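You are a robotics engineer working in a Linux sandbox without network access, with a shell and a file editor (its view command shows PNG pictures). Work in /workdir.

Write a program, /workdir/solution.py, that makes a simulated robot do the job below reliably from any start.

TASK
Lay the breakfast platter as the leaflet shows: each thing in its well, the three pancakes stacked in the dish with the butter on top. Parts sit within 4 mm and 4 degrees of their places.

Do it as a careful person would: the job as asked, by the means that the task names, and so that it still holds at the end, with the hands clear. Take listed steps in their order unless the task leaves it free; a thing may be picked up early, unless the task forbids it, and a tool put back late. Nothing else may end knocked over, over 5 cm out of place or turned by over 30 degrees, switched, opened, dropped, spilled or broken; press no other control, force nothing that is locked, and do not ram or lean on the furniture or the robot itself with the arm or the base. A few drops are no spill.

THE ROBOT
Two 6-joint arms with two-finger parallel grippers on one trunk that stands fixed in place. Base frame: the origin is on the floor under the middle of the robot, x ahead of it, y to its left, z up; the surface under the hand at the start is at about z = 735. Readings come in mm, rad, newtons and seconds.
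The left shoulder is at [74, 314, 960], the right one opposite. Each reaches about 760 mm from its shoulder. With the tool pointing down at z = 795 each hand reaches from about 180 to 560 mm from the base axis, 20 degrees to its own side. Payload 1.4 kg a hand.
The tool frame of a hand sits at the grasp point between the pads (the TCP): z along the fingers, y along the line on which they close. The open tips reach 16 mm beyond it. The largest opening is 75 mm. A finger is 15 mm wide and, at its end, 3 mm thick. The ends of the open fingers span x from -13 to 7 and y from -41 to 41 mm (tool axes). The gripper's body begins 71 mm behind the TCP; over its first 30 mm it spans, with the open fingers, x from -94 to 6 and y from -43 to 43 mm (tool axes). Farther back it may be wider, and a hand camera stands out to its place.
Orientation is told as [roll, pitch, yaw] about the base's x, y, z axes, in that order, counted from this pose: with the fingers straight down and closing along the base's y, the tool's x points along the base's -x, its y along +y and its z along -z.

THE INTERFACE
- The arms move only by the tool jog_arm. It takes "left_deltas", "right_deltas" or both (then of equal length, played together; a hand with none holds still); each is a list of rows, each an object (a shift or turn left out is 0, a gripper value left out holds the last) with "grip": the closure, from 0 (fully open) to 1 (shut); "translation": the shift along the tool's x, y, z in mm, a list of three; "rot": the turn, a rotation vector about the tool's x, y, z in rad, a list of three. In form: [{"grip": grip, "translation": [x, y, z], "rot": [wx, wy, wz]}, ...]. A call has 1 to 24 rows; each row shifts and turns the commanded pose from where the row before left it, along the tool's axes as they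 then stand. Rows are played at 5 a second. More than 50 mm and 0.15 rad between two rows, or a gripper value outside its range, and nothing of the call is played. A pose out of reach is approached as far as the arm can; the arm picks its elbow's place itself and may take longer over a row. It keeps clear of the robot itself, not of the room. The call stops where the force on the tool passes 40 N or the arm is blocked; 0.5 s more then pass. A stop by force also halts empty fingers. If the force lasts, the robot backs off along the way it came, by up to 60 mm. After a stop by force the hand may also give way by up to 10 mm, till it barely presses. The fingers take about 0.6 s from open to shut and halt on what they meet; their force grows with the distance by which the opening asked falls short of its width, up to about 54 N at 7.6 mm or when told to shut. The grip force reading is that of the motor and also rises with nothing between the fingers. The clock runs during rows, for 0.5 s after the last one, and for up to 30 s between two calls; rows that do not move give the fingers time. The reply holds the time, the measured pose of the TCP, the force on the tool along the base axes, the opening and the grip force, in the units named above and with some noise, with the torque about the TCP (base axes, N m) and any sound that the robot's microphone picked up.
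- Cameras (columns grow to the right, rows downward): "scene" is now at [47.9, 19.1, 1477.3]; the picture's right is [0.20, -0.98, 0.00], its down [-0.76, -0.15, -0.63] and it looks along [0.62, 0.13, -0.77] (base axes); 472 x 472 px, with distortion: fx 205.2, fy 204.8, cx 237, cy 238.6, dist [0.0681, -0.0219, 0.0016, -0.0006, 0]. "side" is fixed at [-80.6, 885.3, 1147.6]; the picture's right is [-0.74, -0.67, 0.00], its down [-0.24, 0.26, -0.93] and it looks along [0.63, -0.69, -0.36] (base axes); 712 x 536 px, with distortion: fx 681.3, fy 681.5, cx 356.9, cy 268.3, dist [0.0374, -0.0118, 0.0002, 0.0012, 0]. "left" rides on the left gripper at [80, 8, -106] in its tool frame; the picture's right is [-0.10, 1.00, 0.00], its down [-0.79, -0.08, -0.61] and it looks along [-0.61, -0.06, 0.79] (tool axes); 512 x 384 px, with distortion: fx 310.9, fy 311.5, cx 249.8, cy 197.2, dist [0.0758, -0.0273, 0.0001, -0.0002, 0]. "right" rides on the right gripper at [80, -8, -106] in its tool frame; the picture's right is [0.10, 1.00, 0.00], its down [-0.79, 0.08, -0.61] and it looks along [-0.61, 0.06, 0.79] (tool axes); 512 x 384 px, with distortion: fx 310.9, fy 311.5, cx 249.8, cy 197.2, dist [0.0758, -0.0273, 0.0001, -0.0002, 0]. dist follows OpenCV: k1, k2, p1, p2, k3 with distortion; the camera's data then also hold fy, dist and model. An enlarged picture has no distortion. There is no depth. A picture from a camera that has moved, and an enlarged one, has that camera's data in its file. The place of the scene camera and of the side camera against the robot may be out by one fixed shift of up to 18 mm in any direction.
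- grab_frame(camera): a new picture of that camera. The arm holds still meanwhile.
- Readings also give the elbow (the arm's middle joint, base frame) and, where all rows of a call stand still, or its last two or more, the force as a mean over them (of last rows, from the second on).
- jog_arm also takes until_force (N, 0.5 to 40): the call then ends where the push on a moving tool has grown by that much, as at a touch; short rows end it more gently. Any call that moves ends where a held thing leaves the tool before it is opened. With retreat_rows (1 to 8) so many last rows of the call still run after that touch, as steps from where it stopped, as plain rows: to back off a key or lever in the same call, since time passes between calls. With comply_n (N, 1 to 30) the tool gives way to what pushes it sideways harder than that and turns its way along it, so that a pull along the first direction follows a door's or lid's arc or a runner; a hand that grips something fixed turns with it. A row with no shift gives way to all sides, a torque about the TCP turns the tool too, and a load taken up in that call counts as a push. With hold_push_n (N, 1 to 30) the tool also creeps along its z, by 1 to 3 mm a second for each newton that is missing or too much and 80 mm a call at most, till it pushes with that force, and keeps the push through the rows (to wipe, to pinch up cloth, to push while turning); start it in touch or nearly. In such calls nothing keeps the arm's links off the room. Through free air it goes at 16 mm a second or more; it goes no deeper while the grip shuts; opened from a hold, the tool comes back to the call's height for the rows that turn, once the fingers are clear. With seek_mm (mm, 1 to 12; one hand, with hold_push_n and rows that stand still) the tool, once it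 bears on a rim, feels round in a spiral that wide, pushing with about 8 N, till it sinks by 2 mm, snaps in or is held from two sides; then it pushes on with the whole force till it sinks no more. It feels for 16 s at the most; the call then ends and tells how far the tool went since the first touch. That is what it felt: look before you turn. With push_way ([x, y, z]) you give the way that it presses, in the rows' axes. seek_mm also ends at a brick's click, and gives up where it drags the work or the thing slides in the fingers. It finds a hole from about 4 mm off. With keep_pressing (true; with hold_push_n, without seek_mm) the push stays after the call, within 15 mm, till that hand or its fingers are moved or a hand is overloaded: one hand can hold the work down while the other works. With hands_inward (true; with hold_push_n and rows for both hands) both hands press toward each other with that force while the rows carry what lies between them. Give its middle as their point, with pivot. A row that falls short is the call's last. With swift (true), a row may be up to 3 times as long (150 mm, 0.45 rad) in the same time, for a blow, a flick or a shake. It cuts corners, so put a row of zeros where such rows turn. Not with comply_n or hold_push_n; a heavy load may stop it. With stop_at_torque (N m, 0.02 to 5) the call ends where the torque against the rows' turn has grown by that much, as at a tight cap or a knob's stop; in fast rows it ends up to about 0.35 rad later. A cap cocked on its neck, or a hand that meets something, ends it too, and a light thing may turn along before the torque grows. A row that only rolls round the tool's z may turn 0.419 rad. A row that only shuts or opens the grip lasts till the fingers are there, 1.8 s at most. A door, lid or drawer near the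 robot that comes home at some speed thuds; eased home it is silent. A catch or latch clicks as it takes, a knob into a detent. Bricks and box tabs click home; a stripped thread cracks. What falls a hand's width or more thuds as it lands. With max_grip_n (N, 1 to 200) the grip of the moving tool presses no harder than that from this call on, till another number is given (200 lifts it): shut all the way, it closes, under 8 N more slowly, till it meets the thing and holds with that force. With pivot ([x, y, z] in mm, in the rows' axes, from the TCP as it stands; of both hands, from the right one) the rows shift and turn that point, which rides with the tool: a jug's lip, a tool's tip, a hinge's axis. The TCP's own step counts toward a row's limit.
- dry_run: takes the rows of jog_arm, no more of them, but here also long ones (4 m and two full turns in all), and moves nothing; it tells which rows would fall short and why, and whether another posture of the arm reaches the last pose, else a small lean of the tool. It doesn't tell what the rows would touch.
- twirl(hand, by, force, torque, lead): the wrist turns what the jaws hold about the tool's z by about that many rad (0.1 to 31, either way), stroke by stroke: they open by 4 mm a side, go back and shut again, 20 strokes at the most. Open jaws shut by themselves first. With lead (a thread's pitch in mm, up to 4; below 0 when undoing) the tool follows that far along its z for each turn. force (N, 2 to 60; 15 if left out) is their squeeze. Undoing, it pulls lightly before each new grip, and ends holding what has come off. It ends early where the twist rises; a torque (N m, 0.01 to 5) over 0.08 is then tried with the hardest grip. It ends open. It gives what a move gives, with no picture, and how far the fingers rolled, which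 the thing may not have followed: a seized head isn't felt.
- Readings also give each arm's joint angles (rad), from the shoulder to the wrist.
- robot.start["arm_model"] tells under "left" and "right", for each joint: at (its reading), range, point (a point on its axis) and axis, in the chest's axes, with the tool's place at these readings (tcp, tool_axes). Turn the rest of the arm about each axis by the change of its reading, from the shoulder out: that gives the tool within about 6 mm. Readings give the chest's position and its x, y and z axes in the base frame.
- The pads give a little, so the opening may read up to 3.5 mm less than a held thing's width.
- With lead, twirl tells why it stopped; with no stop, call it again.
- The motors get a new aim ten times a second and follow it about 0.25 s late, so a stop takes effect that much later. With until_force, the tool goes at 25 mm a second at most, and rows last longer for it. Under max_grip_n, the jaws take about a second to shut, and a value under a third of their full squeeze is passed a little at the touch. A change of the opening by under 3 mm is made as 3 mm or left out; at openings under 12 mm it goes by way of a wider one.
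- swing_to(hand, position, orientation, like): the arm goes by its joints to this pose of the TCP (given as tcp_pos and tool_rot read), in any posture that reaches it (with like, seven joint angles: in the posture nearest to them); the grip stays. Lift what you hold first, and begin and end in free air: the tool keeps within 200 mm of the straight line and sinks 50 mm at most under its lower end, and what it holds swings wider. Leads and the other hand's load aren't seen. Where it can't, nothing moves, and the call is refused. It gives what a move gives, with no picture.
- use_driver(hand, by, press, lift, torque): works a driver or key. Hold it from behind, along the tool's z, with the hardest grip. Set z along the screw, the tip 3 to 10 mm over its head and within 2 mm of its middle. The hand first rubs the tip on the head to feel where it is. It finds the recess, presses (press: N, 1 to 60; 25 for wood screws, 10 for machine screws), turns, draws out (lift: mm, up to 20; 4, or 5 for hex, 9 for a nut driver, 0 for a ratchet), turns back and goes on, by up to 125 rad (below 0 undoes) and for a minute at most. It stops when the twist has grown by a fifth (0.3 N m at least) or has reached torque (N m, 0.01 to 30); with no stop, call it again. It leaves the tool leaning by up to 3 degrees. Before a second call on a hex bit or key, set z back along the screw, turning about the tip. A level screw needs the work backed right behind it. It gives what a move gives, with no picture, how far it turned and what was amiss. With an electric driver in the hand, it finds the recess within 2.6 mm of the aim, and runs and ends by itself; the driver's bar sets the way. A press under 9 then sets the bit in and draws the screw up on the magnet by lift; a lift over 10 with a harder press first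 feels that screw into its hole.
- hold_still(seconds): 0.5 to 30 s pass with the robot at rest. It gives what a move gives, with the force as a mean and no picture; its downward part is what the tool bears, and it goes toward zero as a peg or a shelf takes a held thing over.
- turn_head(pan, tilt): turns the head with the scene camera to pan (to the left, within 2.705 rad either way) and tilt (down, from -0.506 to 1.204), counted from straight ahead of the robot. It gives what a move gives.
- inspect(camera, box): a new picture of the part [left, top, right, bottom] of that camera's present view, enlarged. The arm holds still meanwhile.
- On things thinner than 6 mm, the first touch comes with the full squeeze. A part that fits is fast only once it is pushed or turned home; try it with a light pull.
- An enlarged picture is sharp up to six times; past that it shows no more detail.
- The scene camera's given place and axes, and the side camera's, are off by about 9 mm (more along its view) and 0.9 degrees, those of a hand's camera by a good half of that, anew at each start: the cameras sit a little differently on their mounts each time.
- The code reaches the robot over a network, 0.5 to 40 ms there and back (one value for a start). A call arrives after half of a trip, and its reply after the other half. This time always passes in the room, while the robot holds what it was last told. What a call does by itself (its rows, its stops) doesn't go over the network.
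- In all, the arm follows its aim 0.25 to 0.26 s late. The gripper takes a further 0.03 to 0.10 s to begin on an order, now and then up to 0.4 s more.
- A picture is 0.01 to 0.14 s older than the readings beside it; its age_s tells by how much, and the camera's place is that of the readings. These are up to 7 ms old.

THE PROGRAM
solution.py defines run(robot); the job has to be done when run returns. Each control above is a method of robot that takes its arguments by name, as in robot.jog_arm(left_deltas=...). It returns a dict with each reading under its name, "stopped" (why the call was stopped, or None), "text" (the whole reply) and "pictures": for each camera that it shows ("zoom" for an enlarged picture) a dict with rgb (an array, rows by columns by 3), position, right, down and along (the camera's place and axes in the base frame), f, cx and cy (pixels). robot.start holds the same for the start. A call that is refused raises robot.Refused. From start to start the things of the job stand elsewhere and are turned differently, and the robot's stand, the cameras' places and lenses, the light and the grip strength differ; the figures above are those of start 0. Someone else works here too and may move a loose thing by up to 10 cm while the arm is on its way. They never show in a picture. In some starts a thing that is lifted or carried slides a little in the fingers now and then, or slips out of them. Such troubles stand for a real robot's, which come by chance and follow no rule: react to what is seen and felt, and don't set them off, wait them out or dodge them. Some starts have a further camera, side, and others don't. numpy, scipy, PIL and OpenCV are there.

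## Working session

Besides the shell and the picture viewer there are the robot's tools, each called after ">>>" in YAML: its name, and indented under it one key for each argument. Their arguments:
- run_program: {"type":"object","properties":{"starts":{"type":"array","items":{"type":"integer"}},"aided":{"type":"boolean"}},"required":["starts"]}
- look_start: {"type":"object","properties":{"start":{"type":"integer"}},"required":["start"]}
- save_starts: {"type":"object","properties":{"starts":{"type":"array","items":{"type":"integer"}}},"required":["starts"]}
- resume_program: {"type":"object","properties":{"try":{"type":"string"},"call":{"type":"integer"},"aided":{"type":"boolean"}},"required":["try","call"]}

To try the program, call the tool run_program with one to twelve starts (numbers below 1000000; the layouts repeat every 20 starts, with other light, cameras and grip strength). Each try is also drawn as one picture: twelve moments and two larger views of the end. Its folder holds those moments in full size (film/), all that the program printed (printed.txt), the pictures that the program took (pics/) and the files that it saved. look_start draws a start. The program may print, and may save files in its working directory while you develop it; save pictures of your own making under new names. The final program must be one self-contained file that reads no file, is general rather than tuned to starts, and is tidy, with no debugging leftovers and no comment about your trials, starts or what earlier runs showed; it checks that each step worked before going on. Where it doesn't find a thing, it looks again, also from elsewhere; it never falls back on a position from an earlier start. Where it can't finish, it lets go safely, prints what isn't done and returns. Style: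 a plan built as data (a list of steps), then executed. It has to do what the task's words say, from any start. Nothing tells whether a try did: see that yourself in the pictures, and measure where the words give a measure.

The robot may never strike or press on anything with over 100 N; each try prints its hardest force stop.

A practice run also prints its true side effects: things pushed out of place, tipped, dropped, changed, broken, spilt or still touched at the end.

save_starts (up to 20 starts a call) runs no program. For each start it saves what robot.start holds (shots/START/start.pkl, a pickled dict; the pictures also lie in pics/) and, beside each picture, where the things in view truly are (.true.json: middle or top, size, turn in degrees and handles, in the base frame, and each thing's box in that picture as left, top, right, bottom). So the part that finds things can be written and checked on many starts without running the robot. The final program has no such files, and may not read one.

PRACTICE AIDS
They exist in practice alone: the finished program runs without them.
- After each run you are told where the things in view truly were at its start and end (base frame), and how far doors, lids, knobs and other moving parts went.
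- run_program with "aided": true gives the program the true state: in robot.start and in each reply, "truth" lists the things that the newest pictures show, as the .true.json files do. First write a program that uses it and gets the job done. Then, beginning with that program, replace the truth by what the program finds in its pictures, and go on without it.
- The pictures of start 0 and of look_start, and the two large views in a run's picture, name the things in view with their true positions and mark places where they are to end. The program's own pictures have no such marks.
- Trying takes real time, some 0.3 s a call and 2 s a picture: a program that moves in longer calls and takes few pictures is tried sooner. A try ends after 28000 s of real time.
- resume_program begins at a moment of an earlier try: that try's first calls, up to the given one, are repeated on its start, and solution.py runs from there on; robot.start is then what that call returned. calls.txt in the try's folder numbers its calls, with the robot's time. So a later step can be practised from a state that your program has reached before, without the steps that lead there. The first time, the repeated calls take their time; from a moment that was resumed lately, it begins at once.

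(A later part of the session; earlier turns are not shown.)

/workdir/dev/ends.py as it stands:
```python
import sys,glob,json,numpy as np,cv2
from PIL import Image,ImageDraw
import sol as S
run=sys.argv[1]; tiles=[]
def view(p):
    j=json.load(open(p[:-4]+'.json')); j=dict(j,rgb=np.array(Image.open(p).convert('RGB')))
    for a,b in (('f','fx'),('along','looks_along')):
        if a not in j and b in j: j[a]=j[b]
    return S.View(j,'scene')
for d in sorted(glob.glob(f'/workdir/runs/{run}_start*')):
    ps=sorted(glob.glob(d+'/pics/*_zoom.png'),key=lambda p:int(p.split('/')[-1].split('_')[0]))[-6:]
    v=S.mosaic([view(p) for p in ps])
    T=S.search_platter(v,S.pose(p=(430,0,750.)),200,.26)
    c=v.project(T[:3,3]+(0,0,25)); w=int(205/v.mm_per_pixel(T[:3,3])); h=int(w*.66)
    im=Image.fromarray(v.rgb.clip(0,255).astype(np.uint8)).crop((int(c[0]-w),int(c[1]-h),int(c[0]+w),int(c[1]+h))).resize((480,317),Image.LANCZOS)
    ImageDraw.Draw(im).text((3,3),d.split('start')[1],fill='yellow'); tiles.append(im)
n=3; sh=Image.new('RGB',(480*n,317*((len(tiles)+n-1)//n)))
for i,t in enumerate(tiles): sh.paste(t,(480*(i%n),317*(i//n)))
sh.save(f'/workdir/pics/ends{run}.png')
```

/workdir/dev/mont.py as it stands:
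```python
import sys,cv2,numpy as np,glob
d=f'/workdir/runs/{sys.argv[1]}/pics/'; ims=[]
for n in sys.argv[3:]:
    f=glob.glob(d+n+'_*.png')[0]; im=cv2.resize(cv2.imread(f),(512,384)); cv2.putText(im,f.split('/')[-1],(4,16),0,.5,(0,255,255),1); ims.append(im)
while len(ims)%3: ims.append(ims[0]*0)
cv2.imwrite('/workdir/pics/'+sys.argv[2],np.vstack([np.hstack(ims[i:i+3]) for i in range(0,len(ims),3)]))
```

>>> run_program:
  starts: [214,215,216,217,218,219,228]

```text
start 214: the program ran to its end; ended at 1185 s after 555 calls; force stops 0; side effects: none; picture: runs/068_start214/film.png
truly, at the start (base frame, mm): breakfast platter middle [365.0, 25.0, 742.0], turned -90.0 degrees; blue pancake dish middle [459.0, 418.0, 756.0], turned -29.0 degrees; mini pancake middle [307.0, 429.0, 755.0], turned -90.0 degrees; mini pancake middle [252.0, 318.0, 755.0], turned 63.0 degrees; mini pancake middle [196.0, 431.0, 755.0], turned 103.0 degrees; butter cube middle [200.0, 250.0, 750.0], turned -172.0 degrees; white egg cup middle [377.0, 270.0, 762.0], turned -90.0 degrees; boiled egg middle [537.0, 235.0, 755.0], turned 110.0 degrees; blue coffee cup middle [466.0, -245.0, 772.0], turned -122.0 degrees; corked syrup cruet middle [342.0, -417.0, 788.0], turned 111.0 degrees; white jam pot middle [463.0, -424.0, 763.0], turned -157.0 degrees; jam pot lid middle [244.0, -415.0, 756.0], turned -1.0 degrees; rolled red napkin middle [319.0, -211.0, 759.0], turned 89.0 degrees; dessert fork middle [320.0, -281.0, 751.0], turned -88.0 degrees; egg spoon middle [287.0, -330.0, 751.0], turned -94.0 degrees; green prep board middle [345.0, 355.0, 746.0], turned -90.0 degrees
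truly, at the end (base frame, mm): breakfast platter middle [365.0, 25.0, 742.0], turned -90.0 degrees; blue pancake dish middle [324.0, 26.0, 758.0], turned -33.0 degrees; mini pancake middle [326.0, 27.0, 787.0], turned -107.0 degrees; mini pancake middle [324.0, 25.0, 763.0], turned -162.0 degrees; mini pancake middle [326.0, 25.0, 811.0], turned 113.0 degrees; butter cube middle [326.0, 25.0, 830.0], turned 179.0 degrees; white egg cup middle [427.0, -108.0, 764.0], turned 116.0 degrees; boiled egg middle [427.0, -109.0, 801.0], turned -117.0 degrees; blue coffee cup middle [302.0, -126.0, 774.0], turned -90.0 degrees; corked syrup cruet middle [438.0, -18.0, 790.0], turned -121.0 degrees; white jam pot middle [439.0, 64.0, 765.0], turned -59.0 degrees; jam pot lid middle [439.0, 64.0, 792.0], turned 82.0 degrees; rolled red napkin middle [344.0, 173.0, 761.0], turned 90.0 degrees; dessert fork middle [336.0, 117.0, 753.0], turned -90.0 degrees; egg spoon middle [335.0, -64.0, 753.0], turned -90.0 degrees; wooden crank knob middle [460.0, -590.0, 753.0], turned -90.0 degrees
The platter is laid.

start 215: the program ran to its end; ended at 1156 s after 542 calls; force stops 0; side effects: none; picture: runs/068_start215/film.png
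truly, at the start (base frame, mm): breakfast platter middle [353.0, -29.0, 742.0], turned -92.0 degrees; blue pancake dish middle [471.0, 422.0, 756.0], turned -134.0 degrees; mini pancake middle [308.0, 374.0, 755.0], turned -92.0 degrees; mini pancake middle [298.0, 283.0, 755.0], turned -22.0 degrees; mini pancake middle [195.0, 197.0, 755.0], turned 88.0 degrees; butter cube middle [235.0, 428.0, 749.0], turned 44.0 degrees; white egg cup middle [387.0, 281.0, 762.0], turned 37.0 degrees; boiled egg middle [275.0, 174.0, 767.0], turned -107.0 degrees; blue coffee cup middle [456.0, -301.0, 772.0], turned -122.0 degrees; corked syrup cruet middle [570.0, -398.0, 756.0], turned -96.0 degrees; white jam pot middle [426.0, -420.0, 763.0], turned -175.0 degrees; jam pot lid middle [227.0, -457.0, 756.0], turned -113.0 degrees; rolled red napkin middle [282.0, -270.0, 759.0], turned -92.0 degrees; dessert fork middle [280.0, -330.0, 751.0], turned -90.0 degrees; egg spoon middle [278.0, -386.0, 751.0], turned -94.0 degrees; green prep board middle [344.0, 299.0, 746.0], turned -92.0 degrees
truly, at the end (base frame, mm): breakfast platter middle [353.0, -29.0, 742.0], turned -92.0 degrees; blue pancake dish middle [312.0, -27.0, 758.0], turned -43.0 degrees; mini pancake middle [311.0, -29.0, 811.0], turned 33.0 degrees; mini pancake middle [312.0, -28.0, 787.0], turned 92.0 degrees; mini pancake middle [311.0, -27.0, 763.0], turned 83.0 degrees; butter cube middle [311.0, -28.0, 830.0], turned 88.0 degrees; white egg cup middle [410.0, -165.0, 764.0], turned -103.0 degrees; boiled egg middle [410.0, -165.0, 800.0], turned 106.0 degrees; blue coffee cup middle [285.0, -178.0, 774.0], turned -92.0 degrees; corked syrup cruet middle [424.0, -73.0, 790.0], turned -128.0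 degrees; white jam pot middle [428.0, 7.0, 765.0], turned -24.0 degrees; jam pot lid middle [427.0, 6.0, 792.0], turned -23.0 degrees; rolled red napkin middle [338.0, 117.0, 762.0], turned -91.0 degrees; dessert fork middle [326.0, 63.0, 753.0], turned -92.0 degrees; egg spoon middle [320.0, -117.0, 753.0], turned -92.0 degrees; green prep board middle [341.0, -360.0, 739.0], turned -92.0 degrees
The platter is laid.

start 216: the program ran to its end; ended at 1700 s after 812 calls; force stops 0; side effects: none; picture: runs/068_start216/film.png
truly, at the start (base frame, mm): breakfast platter middle [470.0, -79.0, 742.0], turned -90.0 degrees; blue pancake dish middle [516.0, 339.0, 756.0], turned -90.0 degrees; mini pancake middle [384.0, 333.0, 755.0], turned -89.0 degrees; mini pancake middle [513.0, 226.0, 755.0], turned -174.0 degrees; mini pancake middle [294.0, 365.0, 755.0], turned -32.0 degrees; butter cube middle [299.0, 222.0, 750.0], turned -79.0 degrees; white egg cup middle [408.0, 164.0, 762.0], turned 84.0 degrees; boiled egg middle [592.0, 110.0, 756.0], turned -148.0 degrees; blue coffee cup middle [555.0, -346.0, 772.0], turned 99.0 degrees; corked syrup cruet middle [407.0, -499.0, 788.0], turned 87.0 degrees; white jam pot middle [594.0, -451.0, 763.0], turned 7.0 degrees; jam pot lid middle [582.0, -527.0, 756.0], turned 21.0 degrees; rolled red napkin middle [392.0, -313.0, 759.0], turned -93.0 degrees; dessert fork middle [389.0, -373.0, 751.0], turned -91.0 degrees; egg spoon middle [385.0, -429.0, 751.0], turned -95.0 degrees; green prep board middle [423.0, 259.0, 746.0], turned -89.0 degrees
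truly, at the end (base frame, mm): breakfast platter middle [470.0, -79.0, 742.0], turned -90.0 degrees; blue pancake dish middle [429.0, -79.0, 758.0], turned -175.0 degrees; mini pancake middle [427.0, -80.0, 787.0], turned -173.0 degrees; mini pancake middle [430.0, -81.0, 763.0], turned -70.0 degrees; mini pancake middle [429.0, -79.0, 811.0], turned 1.0 degrees; butter cube middle [430.0, -78.0, 830.0], turned -90.0 degrees; white egg cup middle [530.0, -214.0, 764.0], turned 93.0 degrees; boiled egg middle [530.0, -213.0, 801.0], turned -66.0 degrees; blue coffee cup middle [406.0, -229.0, 774.0], turned -90.0 degrees; corked syrup cruet middle [542.0, -121.0, 790.0], turned 83.0 degrees; white jam pot middle [543.0, -40.0, 765.0], turned 40.0 degrees; jam pot lid middle [542.0, -40.0, 792.0], turned 59.0 degrees; rolled red napkin middle [450.0, 66.0, 762.0], turned -90.0 degrees; dessert fork middle [441.0, 14.0, 753.0], turned -90.0 degrees; egg spoon middle [440.0, -167.0, 753.0], turned -90.0 degrees; green prep board middle [449.0, -404.0, 739.0], turned -93.0 degrees
dish: the left arm stopped: stopped in row 10 (left hand): the held thing left the tool; the commanded pose is now the measured one
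egg: the left arm stopped: stopped in row 9 (left hand): the held thing left the tool; the commanded pose is now the measured one
The platter is laid.

start 217: the program ran to its end; ended at 1424 s after 661 calls; force stops 0; side effects: none; picture: runs/068_start217/film.png
truly, at the start (base frame, mm): breakfast platter middle [446.0, 74.0, 742.0], turned -90.0 degrees; blue pancake dish middle [598.0, 478.0, 756.0], turned -105.0 degrees; mini pancake middle [423.0, 533.0, 754.0], turned -79.0 degrees; mini pancake middle [419.0, 354.0, 755.0], turned 66.0 degrees; mini pancake middle [313.0, 531.0, 754.0], turned 45.0 degrees; butter cube middle [308.0, 347.0, 750.0], turned 9.0 degrees; white egg cup middle [503.0, 348.0, 762.0], turned 175.0 degrees; boiled egg middle [605.0, 244.0, 755.0], turned 34.0 degrees; blue coffee cup middle [591.0, -203.0, 772.0], turned -174.0 degrees; corked syrup cruet middle [604.0, -342.0, 788.0], turned 53.0 degrees; white jam pot middle [508.0, -262.0, 763.0], turned 81.0 degrees; jam pot lid middle [418.0, -370.0, 756.0], turned -60.0 degrees; rolled red napkin middle [383.0, -165.0, 759.0], turned -90.0 degrees; dessert fork middle [383.0, -225.0, 751.0], turned -88.0 degrees; egg spoon middle [383.0, -281.0, 751.0], turned -92.0 degrees; green prep board middle [440.0, 409.0, 746.0], turned -89.0 degrees
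truly, at the end (base frame, mm): breakfast platter middle [446.0, 74.0, 742.0], turned -90.0 degrees; blue pancake dish middle [405.0, 74.0, 758.0], turned -11.0 degrees; mini pancake middle [404.0, 73.0, 787.0], turned 49.0 degrees; mini pancake middle [406.0, 74.0, 763.0], turned 62.0 degrees; mini pancake middle [406.0, 73.0, 811.0], turned -174.0 degrees; butter cube middle [406.0, 73.0, 830.0], turned 1.0 degrees; white egg cup middle [507.0, -60.0, 764.0], turned -137.0 degrees; boiled egg middle [507.0, -60.0, 801.0], turned 87.0 degrees; blue coffee cup middle [383.0, -77.0, 774.0], turned -90.0 degrees; corked syrup cruet middle [519.0, 32.0, 790.0], turned 29.0 degrees; white jam pot middle [519.0, 114.0, 765.0], turned 156.0 degrees; jam pot lid middle [519.0, 113.0, 792.0], turned 82.0 degrees; rolled red napkin middle [424.0, 220.0, 761.0], turned -90.0 degrees; dessert fork middle [417.0, 166.0, 753.0], turned -89.0 degrees; egg spoon middle [419.0, -15.0, 753.0], turned -90.0 degrees; green prep board middle [440.0, 409.0, 746.0], turned -89.0 degrees
cruet: the cruet is not where it was
The platter is laid.

start 218: the program ran to its end; ended at 3546 s after 1503 calls; force stops 0; side effects: none; picture: runs/068_start218/film.png
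truly, at the start (base frame, mm): breakfast platter middle [422.0, -23.0, 742.0], turned -89.0 degrees; blue pancake dish middle [531.0, 354.0, 756.0], turned -99.0 degrees; mini pancake middle [395.0, 380.0, 755.0], turned 89.0 degrees; mini pancake middle [302.0, 268.0, 755.0], turned -36.0 degrees; mini pancake middle [287.0, 435.0, 753.0], turned 163.0 degrees; butter cube middle [246.0, 198.0, 750.0], turned -159.0 degrees; white egg cup middle [395.0, 198.0, 762.0], turned 85.0 degrees; boiled egg middle [402.0, 124.0, 772.0], turned 71.0 degrees; blue coffee cup middle [525.0, -287.0, 772.0], turned 165.0 degrees; corked syrup cruet middle [518.0, -375.0, 788.0], turned -88.0 degrees; white jam pot middle [496.0, -485.0, 761.0], turned -39.0 degrees; jam pot lid middle [359.0, -454.0, 756.0], turned 37.0 degrees; rolled red napkin middle [330.0, -274.0, 759.0], turned -88.0 degrees; dessert fork middle [332.0, -334.0, 751.0], turned -86.0 degrees; egg spoon middle [334.0, -390.0, 751.0], turned -90.0 degrees; green prep board middle [382.0, 306.0, 746.0], turned -90.0 degrees
truly, at the end (base frame, mm): breakfast platter middle [412.0, -35.0, 742.0], turned -90.0 degrees; blue pancake dish middle [372.0, -34.0, 758.0], turned -102.0 degrees; mini pancake middle [406.0, -278.0, 755.0], turned 95.0 degrees; mini pancake middle [371.0, -35.0, 763.0], turned -41.0 degrees; mini pancake middle [407.0, -274.0, 779.0], turned 158.0 degrees; butter cube middle [242.0, -36.0, 742.0], turned -89.0 degrees; white egg cup middle [475.0, -170.0, 764.0], turned 59.0 degrees; boiled egg middle [475.0, -170.0, 800.0], turned 116.0 degrees; blue coffee cup middle [351.0, -185.0, 774.0], turned -87.0 degrees; corked syrup cruet middle [486.0, -76.0, 790.0], turned 95.0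 degrees; white jam pot middle [485.0, 6.0, 765.0], turned 32.0 degrees; jam pot lid middle [485.0, 7.0, 792.0], turned 61.0 degrees; rolled red napkin middle [392.0, 111.0, 762.0], turned -90.0 degrees; dessert fork middle [383.0, 57.0, 753.0], turned -90.0 degrees; egg spoon middle [383.0, -123.0, 753.0], turned -90.0 degrees; green prep board middle [395.0, -360.0, 739.0], turned -88.0 degrees
spoon: the spoon is not where it was
pancake: the right arm stopped: stopped in row 4 (right hand): the held thing left the tool; the commanded pose is now the measured one
pancake: the pancake is nowhere to be seen
pancake: the pancake is nowhere to be seen
pancake: the pancake is nowhere to be seen
pancake: the pancake is nowhere to be seen
pancake: the pancake is nowhere to be seen
pancake: the pancake is nowhere to be seen
pancake: the pancake is nowhere to be seen
pancake: the pancake is nowhere to be seen
pancake: the pancake is nowhere to be seen
pancake: the pancake is nowhere to be seen
pancake: the pancake is nowhere to be seen
pancake: the pancake is nowhere to be seen
pancake: the pancake is nowhere to be seen
Not in its place: pancake, pancake, butter

start 219: the program ran to its end; ended at 1133 s after 547 calls; force stops 0; side effects: none; picture: runs/068_start219/film.png
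truly, at the start (base frame, mm): breakfast platter middle [420.0, 28.0, 742.0], turned -91.0 degrees; blue pancake dish middle [532.0, 440.0, 756.0], turned -38.0 degrees; mini pancake middle [358.0, 445.0, 755.0], turned 82.0 degrees; mini pancake middle [374.0, 352.0, 755.0], turned 13.0 degrees; mini pancake middle [276.0, 458.0, 755.0], turned -119.0 degrees; butter cube middle [246.0, 325.0, 750.0], turned 132.0 degrees; white egg cup middle [271.0, 257.0, 762.0], turned -72.0 degrees; boiled egg middle [513.0, 275.0, 774.0], turned -90.0 degrees; blue coffee cup middle [508.0, -240.0, 772.0], turned -120.0 degrees; corked syrup cruet middle [622.0, -385.0, 756.0], turned 92.0 degrees; white jam pot middle [456.0, -329.0, 763.0], turned -82.0 degrees; jam pot lid middle [339.0, -436.0, 753.0], turned -42.0 degrees; rolled red napkin middle [367.0, -201.0, 759.0], turned 81.0 degrees; dessert fork middle [333.0, -275.0, 751.0], turned -88.0 degrees; egg spoon middle [333.0, -331.0, 751.0], turned -92.0 degrees; green prep board middle [395.0, -303.0, 739.0], turned -90.0 degrees
truly, at the end (base frame, mm): breakfast platter middle [420.0, 28.0, 742.0], turned -91.0 degrees; blue pancake dish middle [380.0, 28.0, 758.0], turned -42.0 degrees; mini pancake middle [381.0, 29.0, 787.0], turned 81.0 degrees; mini pancake middle [382.0, 29.0, 763.0], turned 9.0 degrees; mini pancake middle [381.0, 29.0, 811.0], turned -128.0 degrees; butter cube middle [380.0, 29.0, 830.0], turned -1.0 degrees; white egg cup middle [480.0, -108.0, 764.0], turned -176.0 degrees; boiled egg middle [480.0, -108.0, 801.0], turned -77.0 degrees; blue coffee cup middle [356.0, -123.0, 774.0], turned -91.0 degrees; corked syrup cruet middle [492.0, -15.0, 790.0], turned 47.0 degrees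; white jam pot middle [494.0, 66.0, 765.0], turned 4.0 degrees; jam pot lid middle [494.0, 66.0, 792.0], turned 71.0 degrees; rolled red napkin middle [401.0, 175.0, 762.0], turned 89.0 degrees; dessert fork middle [393.0, 121.0, 753.0], turned -90.0 degrees; egg spoon middle [389.0, -61.0, 753.0], turned -91.0 degrees; green prep board middle [395.0, 353.0, 746.0], turned -90.0 degrees
The platter is laid.

start 228: the program ran to its end; ended at 1416 s after 710 calls; force stops 0; side effects: none; picture: runs/068_start228/film.png
truly, at the start (base frame, mm): breakfast platter middle [465.0, 75.0, 742.0], turned -90.0 degrees; blue pancake dish middle [587.0, 493.0, 756.0], turned 103.0 degrees; mini pancake middle [417.0, 500.0, 755.0], turned 46.0 degrees; mini pancake middle [400.0, 385.0, 755.0], turned -20.0 degrees; mini pancake middle [305.0, 407.0, 755.0], turned 155.0 degrees; butter cube middle [271.0, 311.0, 747.0], turned 1.0 degrees; white egg cup middle [437.0, 307.0, 762.0], turned -130.0 degrees; boiled egg middle [327.0, 244.0, 762.0], turned -114.0 degrees; blue coffee cup middle [574.0, -162.0, 772.0], turned -85.0 degrees; corked syrup cruet middle [569.0, -308.0, 788.0], turned -5.0 degrees; white jam pot middle [503.0, -383.0, 760.0], turned -145.0 degrees; jam pot lid middle [391.0, -376.0, 754.0], turned -164.0 degrees; rolled red napkin middle [371.0, -158.0, 759.0], turned -92.0 degrees; dessert fork middle [369.0, -218.0, 751.0], turned -90.0 degrees; egg spoon middle [367.0, -274.0, 751.0], turned -94.0 degrees; green prep board middle [445.0, 403.0, 746.0], turned -90.0 degrees
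truly, at the end (base frame, mm): breakfast platter middle [465.0, 75.0, 742.0], turned -90.0 degrees; blue pancake dish middle [424.0, 75.0, 758.0], turned -35.0 degrees; mini pancake middle [426.0, 74.0, 811.0], turned 48.0 degrees; mini pancake middle [424.0, 75.0, 763.0], turned 134.0 degrees; mini pancake middle [426.0, 75.0, 787.0], turned 138.0 degrees; butter cube middle [425.0, 74.0, 830.0], turned 90.0 degrees; white egg cup middle [526.0, -59.0, 764.0], turned 134.0 degrees; boiled egg middle [526.0, -60.0, 800.0], turned -105.0 degrees; blue coffee cup middle [402.0, -76.0, 774.0], turned -90.0 degrees; corked syrup cruet middle [538.0, 32.0, 790.0], turned -67.0 degrees; white jam pot middle [538.0, 114.0, 765.0], turned -88.0 degrees; jam pot lid middle [537.0, 114.0, 792.0], turned -24.0 degrees; rolled red napkin middle [443.0, 221.0, 762.0], turned -90.0 degrees; dessert fork middle [435.0, 168.0, 753.0], turned -90.0 degrees; egg spoon middle [435.0, -12.0, 753.0], turned -90.0 degrees; green prep board middle [445.0, 403.0, 746.0], turned -90.0 degrees
cruet: the right arm stopped: stopped in row 7 (right hand): the held thing left the tool; the commanded pose is now the measured one
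napkin: the left arm stopped: stopped in row 8 (left hand): the held thing left the tool; the commanded pose is now the measured one
The platter is laid.
```

```bash
cd /workdir/dev; cmp ../solution.py clean068.py && echo same; ls ../runs/068_start218/pics | grep png | sort -n | awk -F_ '$1>430 && $1<960' | sed 's/.png//; s/_left/L/; s/_right/R/; s/_zoom/z/' | tr '\n' ' '; cat seq.py | head -20; python seq.py 068_start218 0 9; python ends.py 068; ls -t ../pics | head -3
```

```text
same
432R 435R 437R 441R 450R 452R 463R 466R 469R 471R 480R 482R 489R 492R 494R 496R 504R 506R 519R 525R 528R 531R 533R 541R 543R 552R 556z 557z 558z 559z 560z 561z 563L 566L 568L 570L 572L 577R 580R 583R 585R 588R 591R 595R 598R 601R 608R 616R 618R 623R 635R 640R 658R 681R 683R 687R 701R 703R 713R 718L 721z 722z 723z 724z 725z 726z 728R 732R 734z 735z 736z 737z 738z 739z 742R 744R 746R 748R 750R 752R 754R 756R 758R 760R 763R 765R 767R 769R 771R 776L 778L 780L 782L 786z 787z 788z 789z 790z 791z 794R 797R 799R 801R 803R 805R 807R 809R 811R 813R 815R 817R 819R 821R 823R 829L 831L 833L 835L 839z 840z 841z 842z 843z 844z 847R 849R 851R 853R 855R 857R 859R 861R 863R 865R 867R 870R 872R 874R 876R 881L 883L 885L 887L 891z 892z 893z 894z 895z 896z 899R 901R 903R 905R 907R 910R 912R 914R 916R 918R 920R 922R 924R 926R 928R 933L 935L 937L 939L 945R 948R import sys,glob,json,numpy as np,cv2
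from PIL import Image,ImageDraw
import sol as S
d=glob.glob(f'/workdir/runs/{sys.argv[1]}*')[0]; tiles=[]
def view(p):
    return S.View(dict(json.load(open(p[:-4]+'.json')),rgb=np.array(Image.open(p).convert('RGB'))),'scene')
ps=sorted(glob.glob(d+'/pics/*_zoom.png'),key=lambda p:int(p.split('/')[-1].split('_')[0]))
groups=[ps[i:i+6] for i in range(0,len(ps),6)]
print(len(groups),[g[0].split('/')[-1].split('_')[0] for g in groups])
T=None
for g in groups[int(sys.argv[2]):int(sys.argv[3])]:
    v=S.mosaic([view(p) for p in g])
    if T is None: T=S.search_platter(v,S.pose(p=(430,0,750.)),200,.26)
    c=v.project(T[:3,3]+(0,0,25)); w=int(300/v.mm_per_pixel(T[:3,3])); h=int(w*.55)
    im=Image.fromarray(v.rgb.clip(0,255).astype(np.uint8)).crop((int(c[0]-w),int(c[1]-h),int(c[0]+w),int(c[1]+h))).resize((480,264),Image.LANCZOS)
    ImageDraw.Draw(im).text((3,3),g[0].split('/')[-1],fill='yellow'); tiles.append(im)
n=3; sh=Image.new('RGB',(480*n,264*((len(tiles)+n-1)//n)))
for i,t in enumerate(tiles): sh.paste(t,(480*(i%n),264*(i//n)))
sh.save(f'/workdir/pics/seq.png')
20 ['005', '556', '721', '734', '786', '839', '891', '1011', '1017', '1069', '1121', '1178', '1235', '1297', '1306', '1358', '1415', '1467', '1519', '1570']
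ends068.png
seq.png
m208.png
```

View /workdir/pics/seq.png

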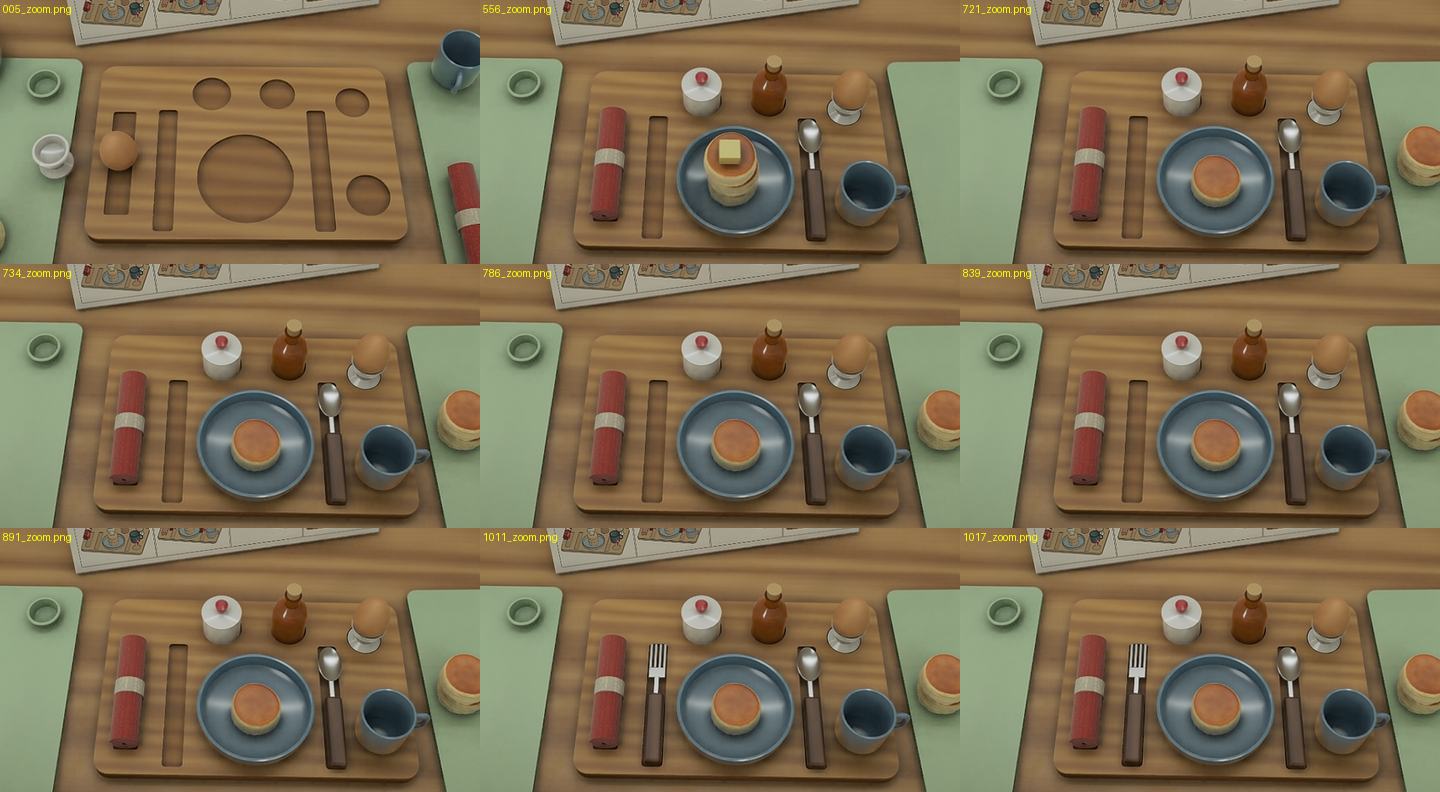

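```bash
cd /workdir/dev; python mont.py 068_start218 m218.png 552 563 566 568 570 572 577 580 583 585 588 591; python mont.py 068_start218 m218b.png 623 635 658 681 683 687 701 703 713 718 728 732; grep -n "BEARS" src/*.py
```

```text
src/c_parts.py:81:BEARS = {'dish': set(LOOKS) - {'cup'}, 'pancake': {'butter'}}       # what is searched for on top of each kind
src/g_world.py:319:                if thing.kind in BEARS.get(other.kind, ()):
```

View /workdir/pics/m218.png

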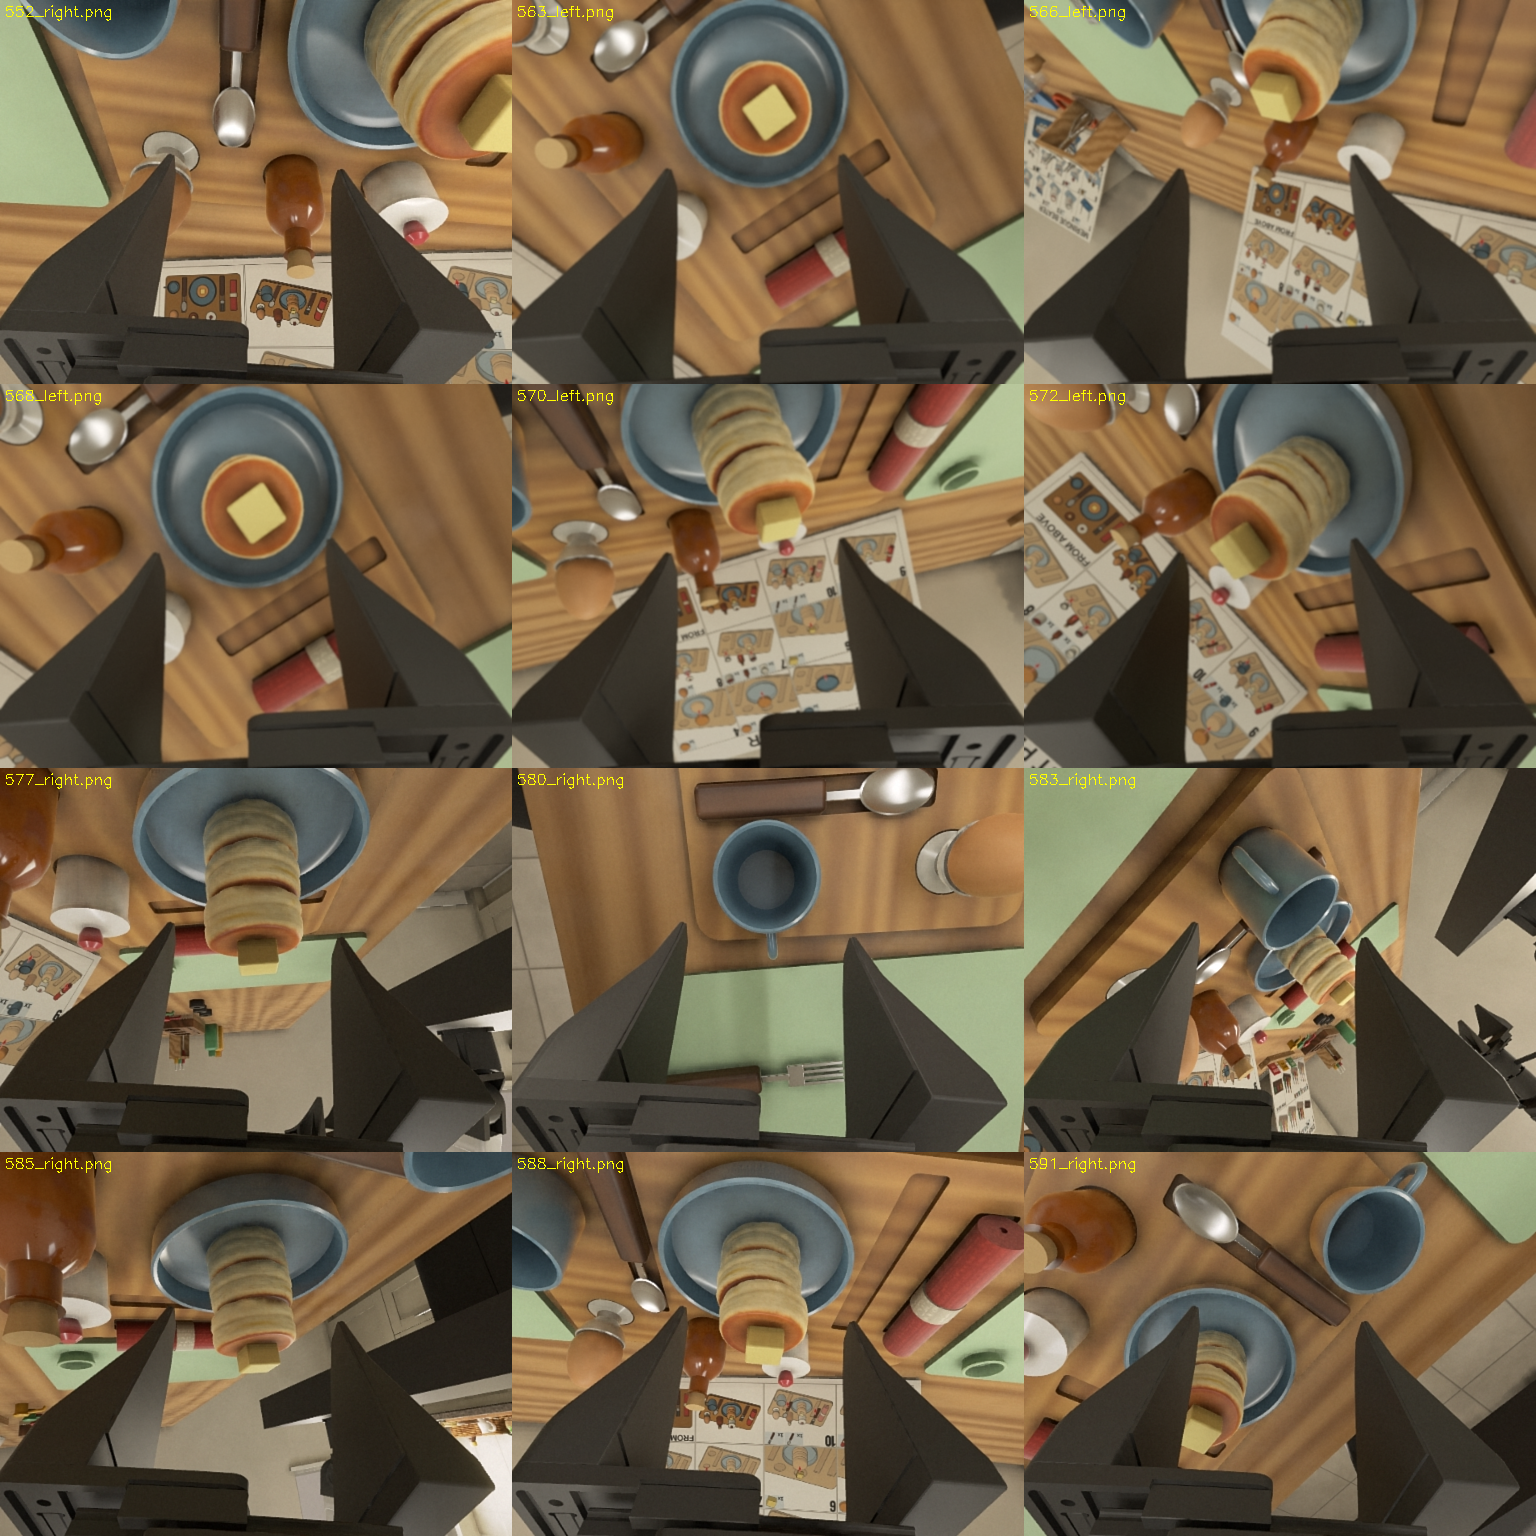

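View /workdir/pics/m218b.png

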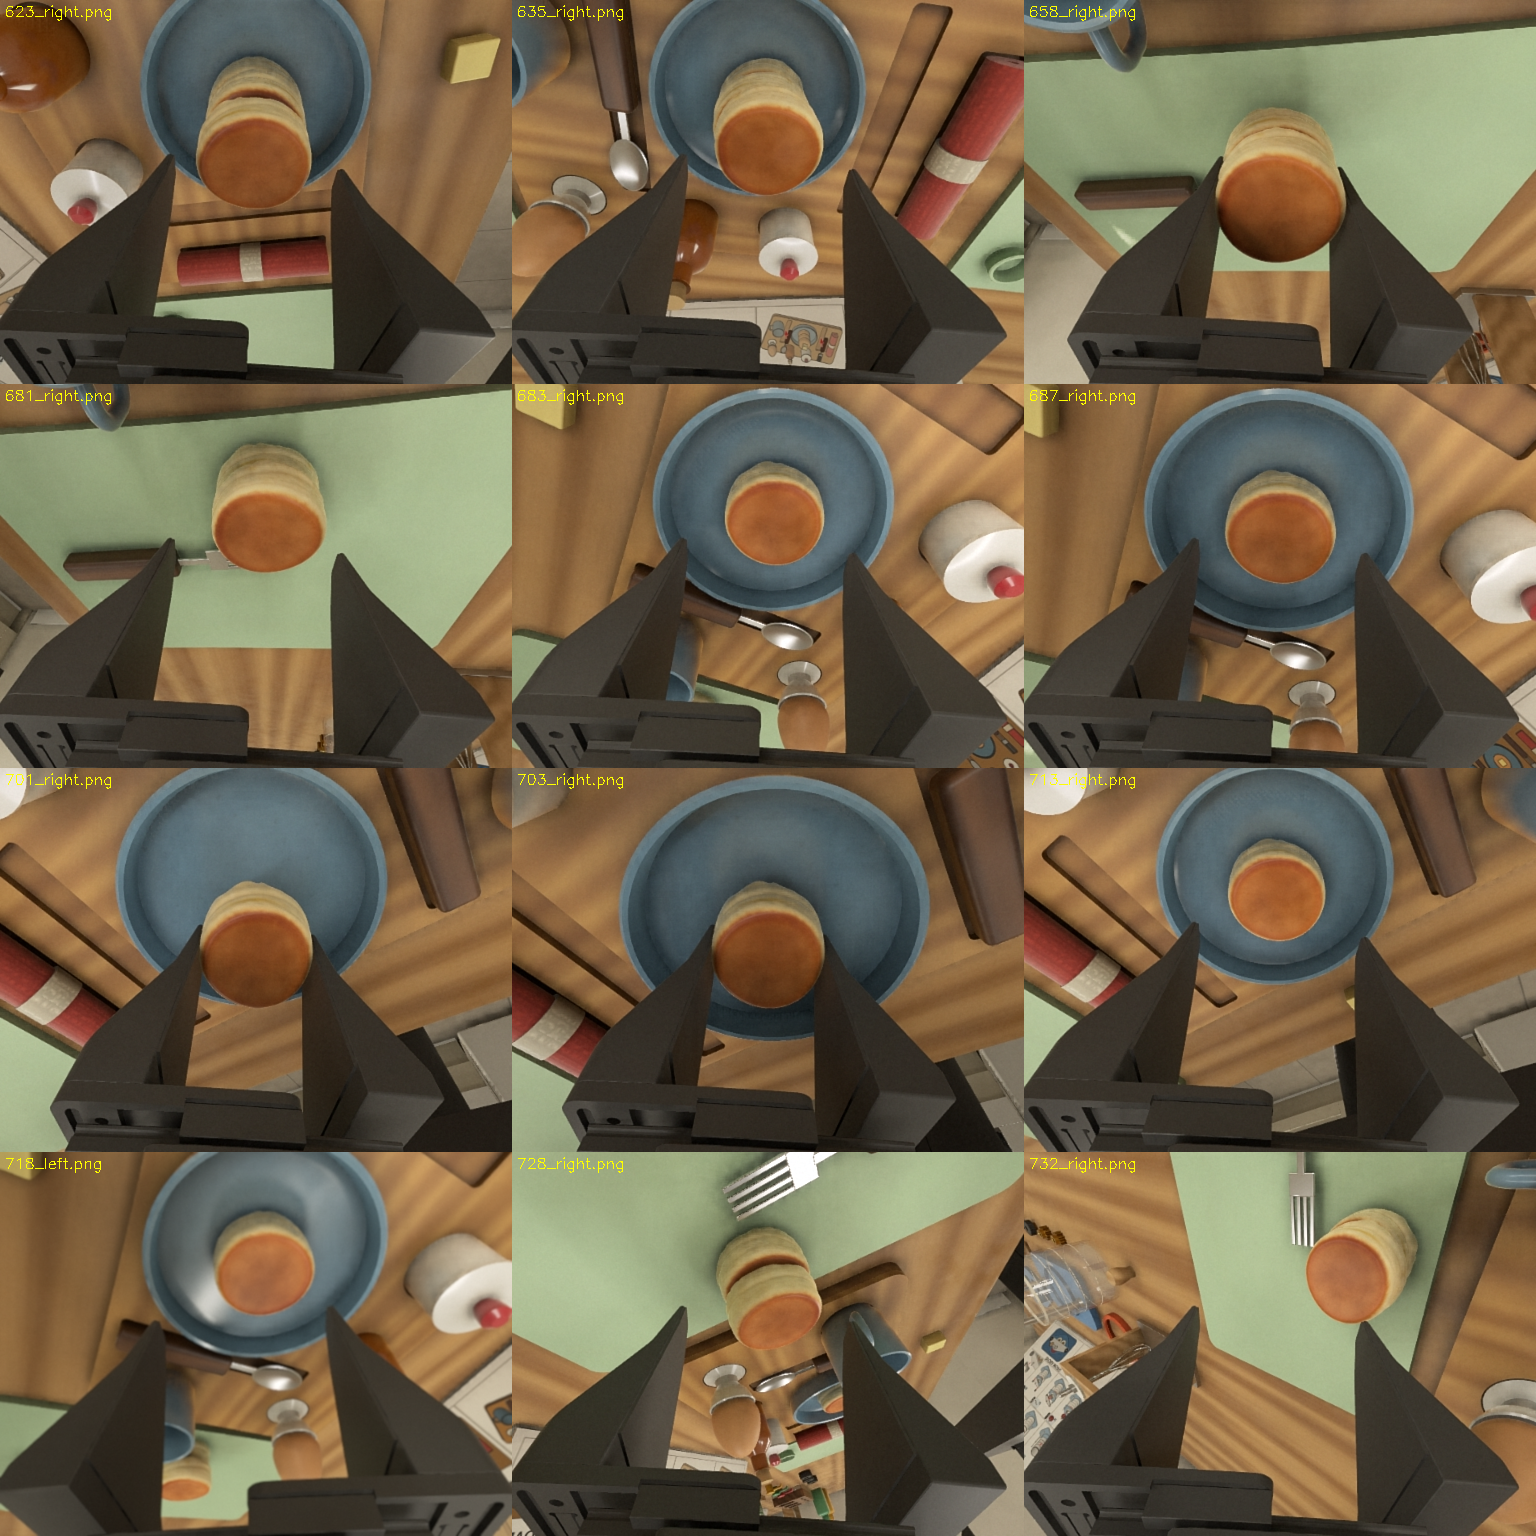

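```bash
cd /workdir; cmp solution.py dev/clean068.py && echo same; wc solution.py; ls dev/src; wc -l dev/src/*
```

```text
same
  2497  17147 133227 solution.py
a_geometry.py
b_shapes.py
c_parts.py
d_vision.py
e_platter.py
f_kinematics.py
g_world.py
h_hand.py
i_planner.py
j_arm.py
k_plan.py
l_job.py
   119 dev/src/a_geometry.py
    79 dev/src/b_shapes.py
    84 dev/src/c_parts.py
   200 dev/src/d_vision.py
   101 dev/src/e_platter.py
   117 dev/src/f_kinematics.py
   527 dev/src/g_world.py
   130 dev/src/h_hand.py
   272 dev/src/i_planner.py
   254 dev/src/j_arm.py
    42 dev/src/k_plan.py
   591 dev/src/l_job.py
  2516 total
```

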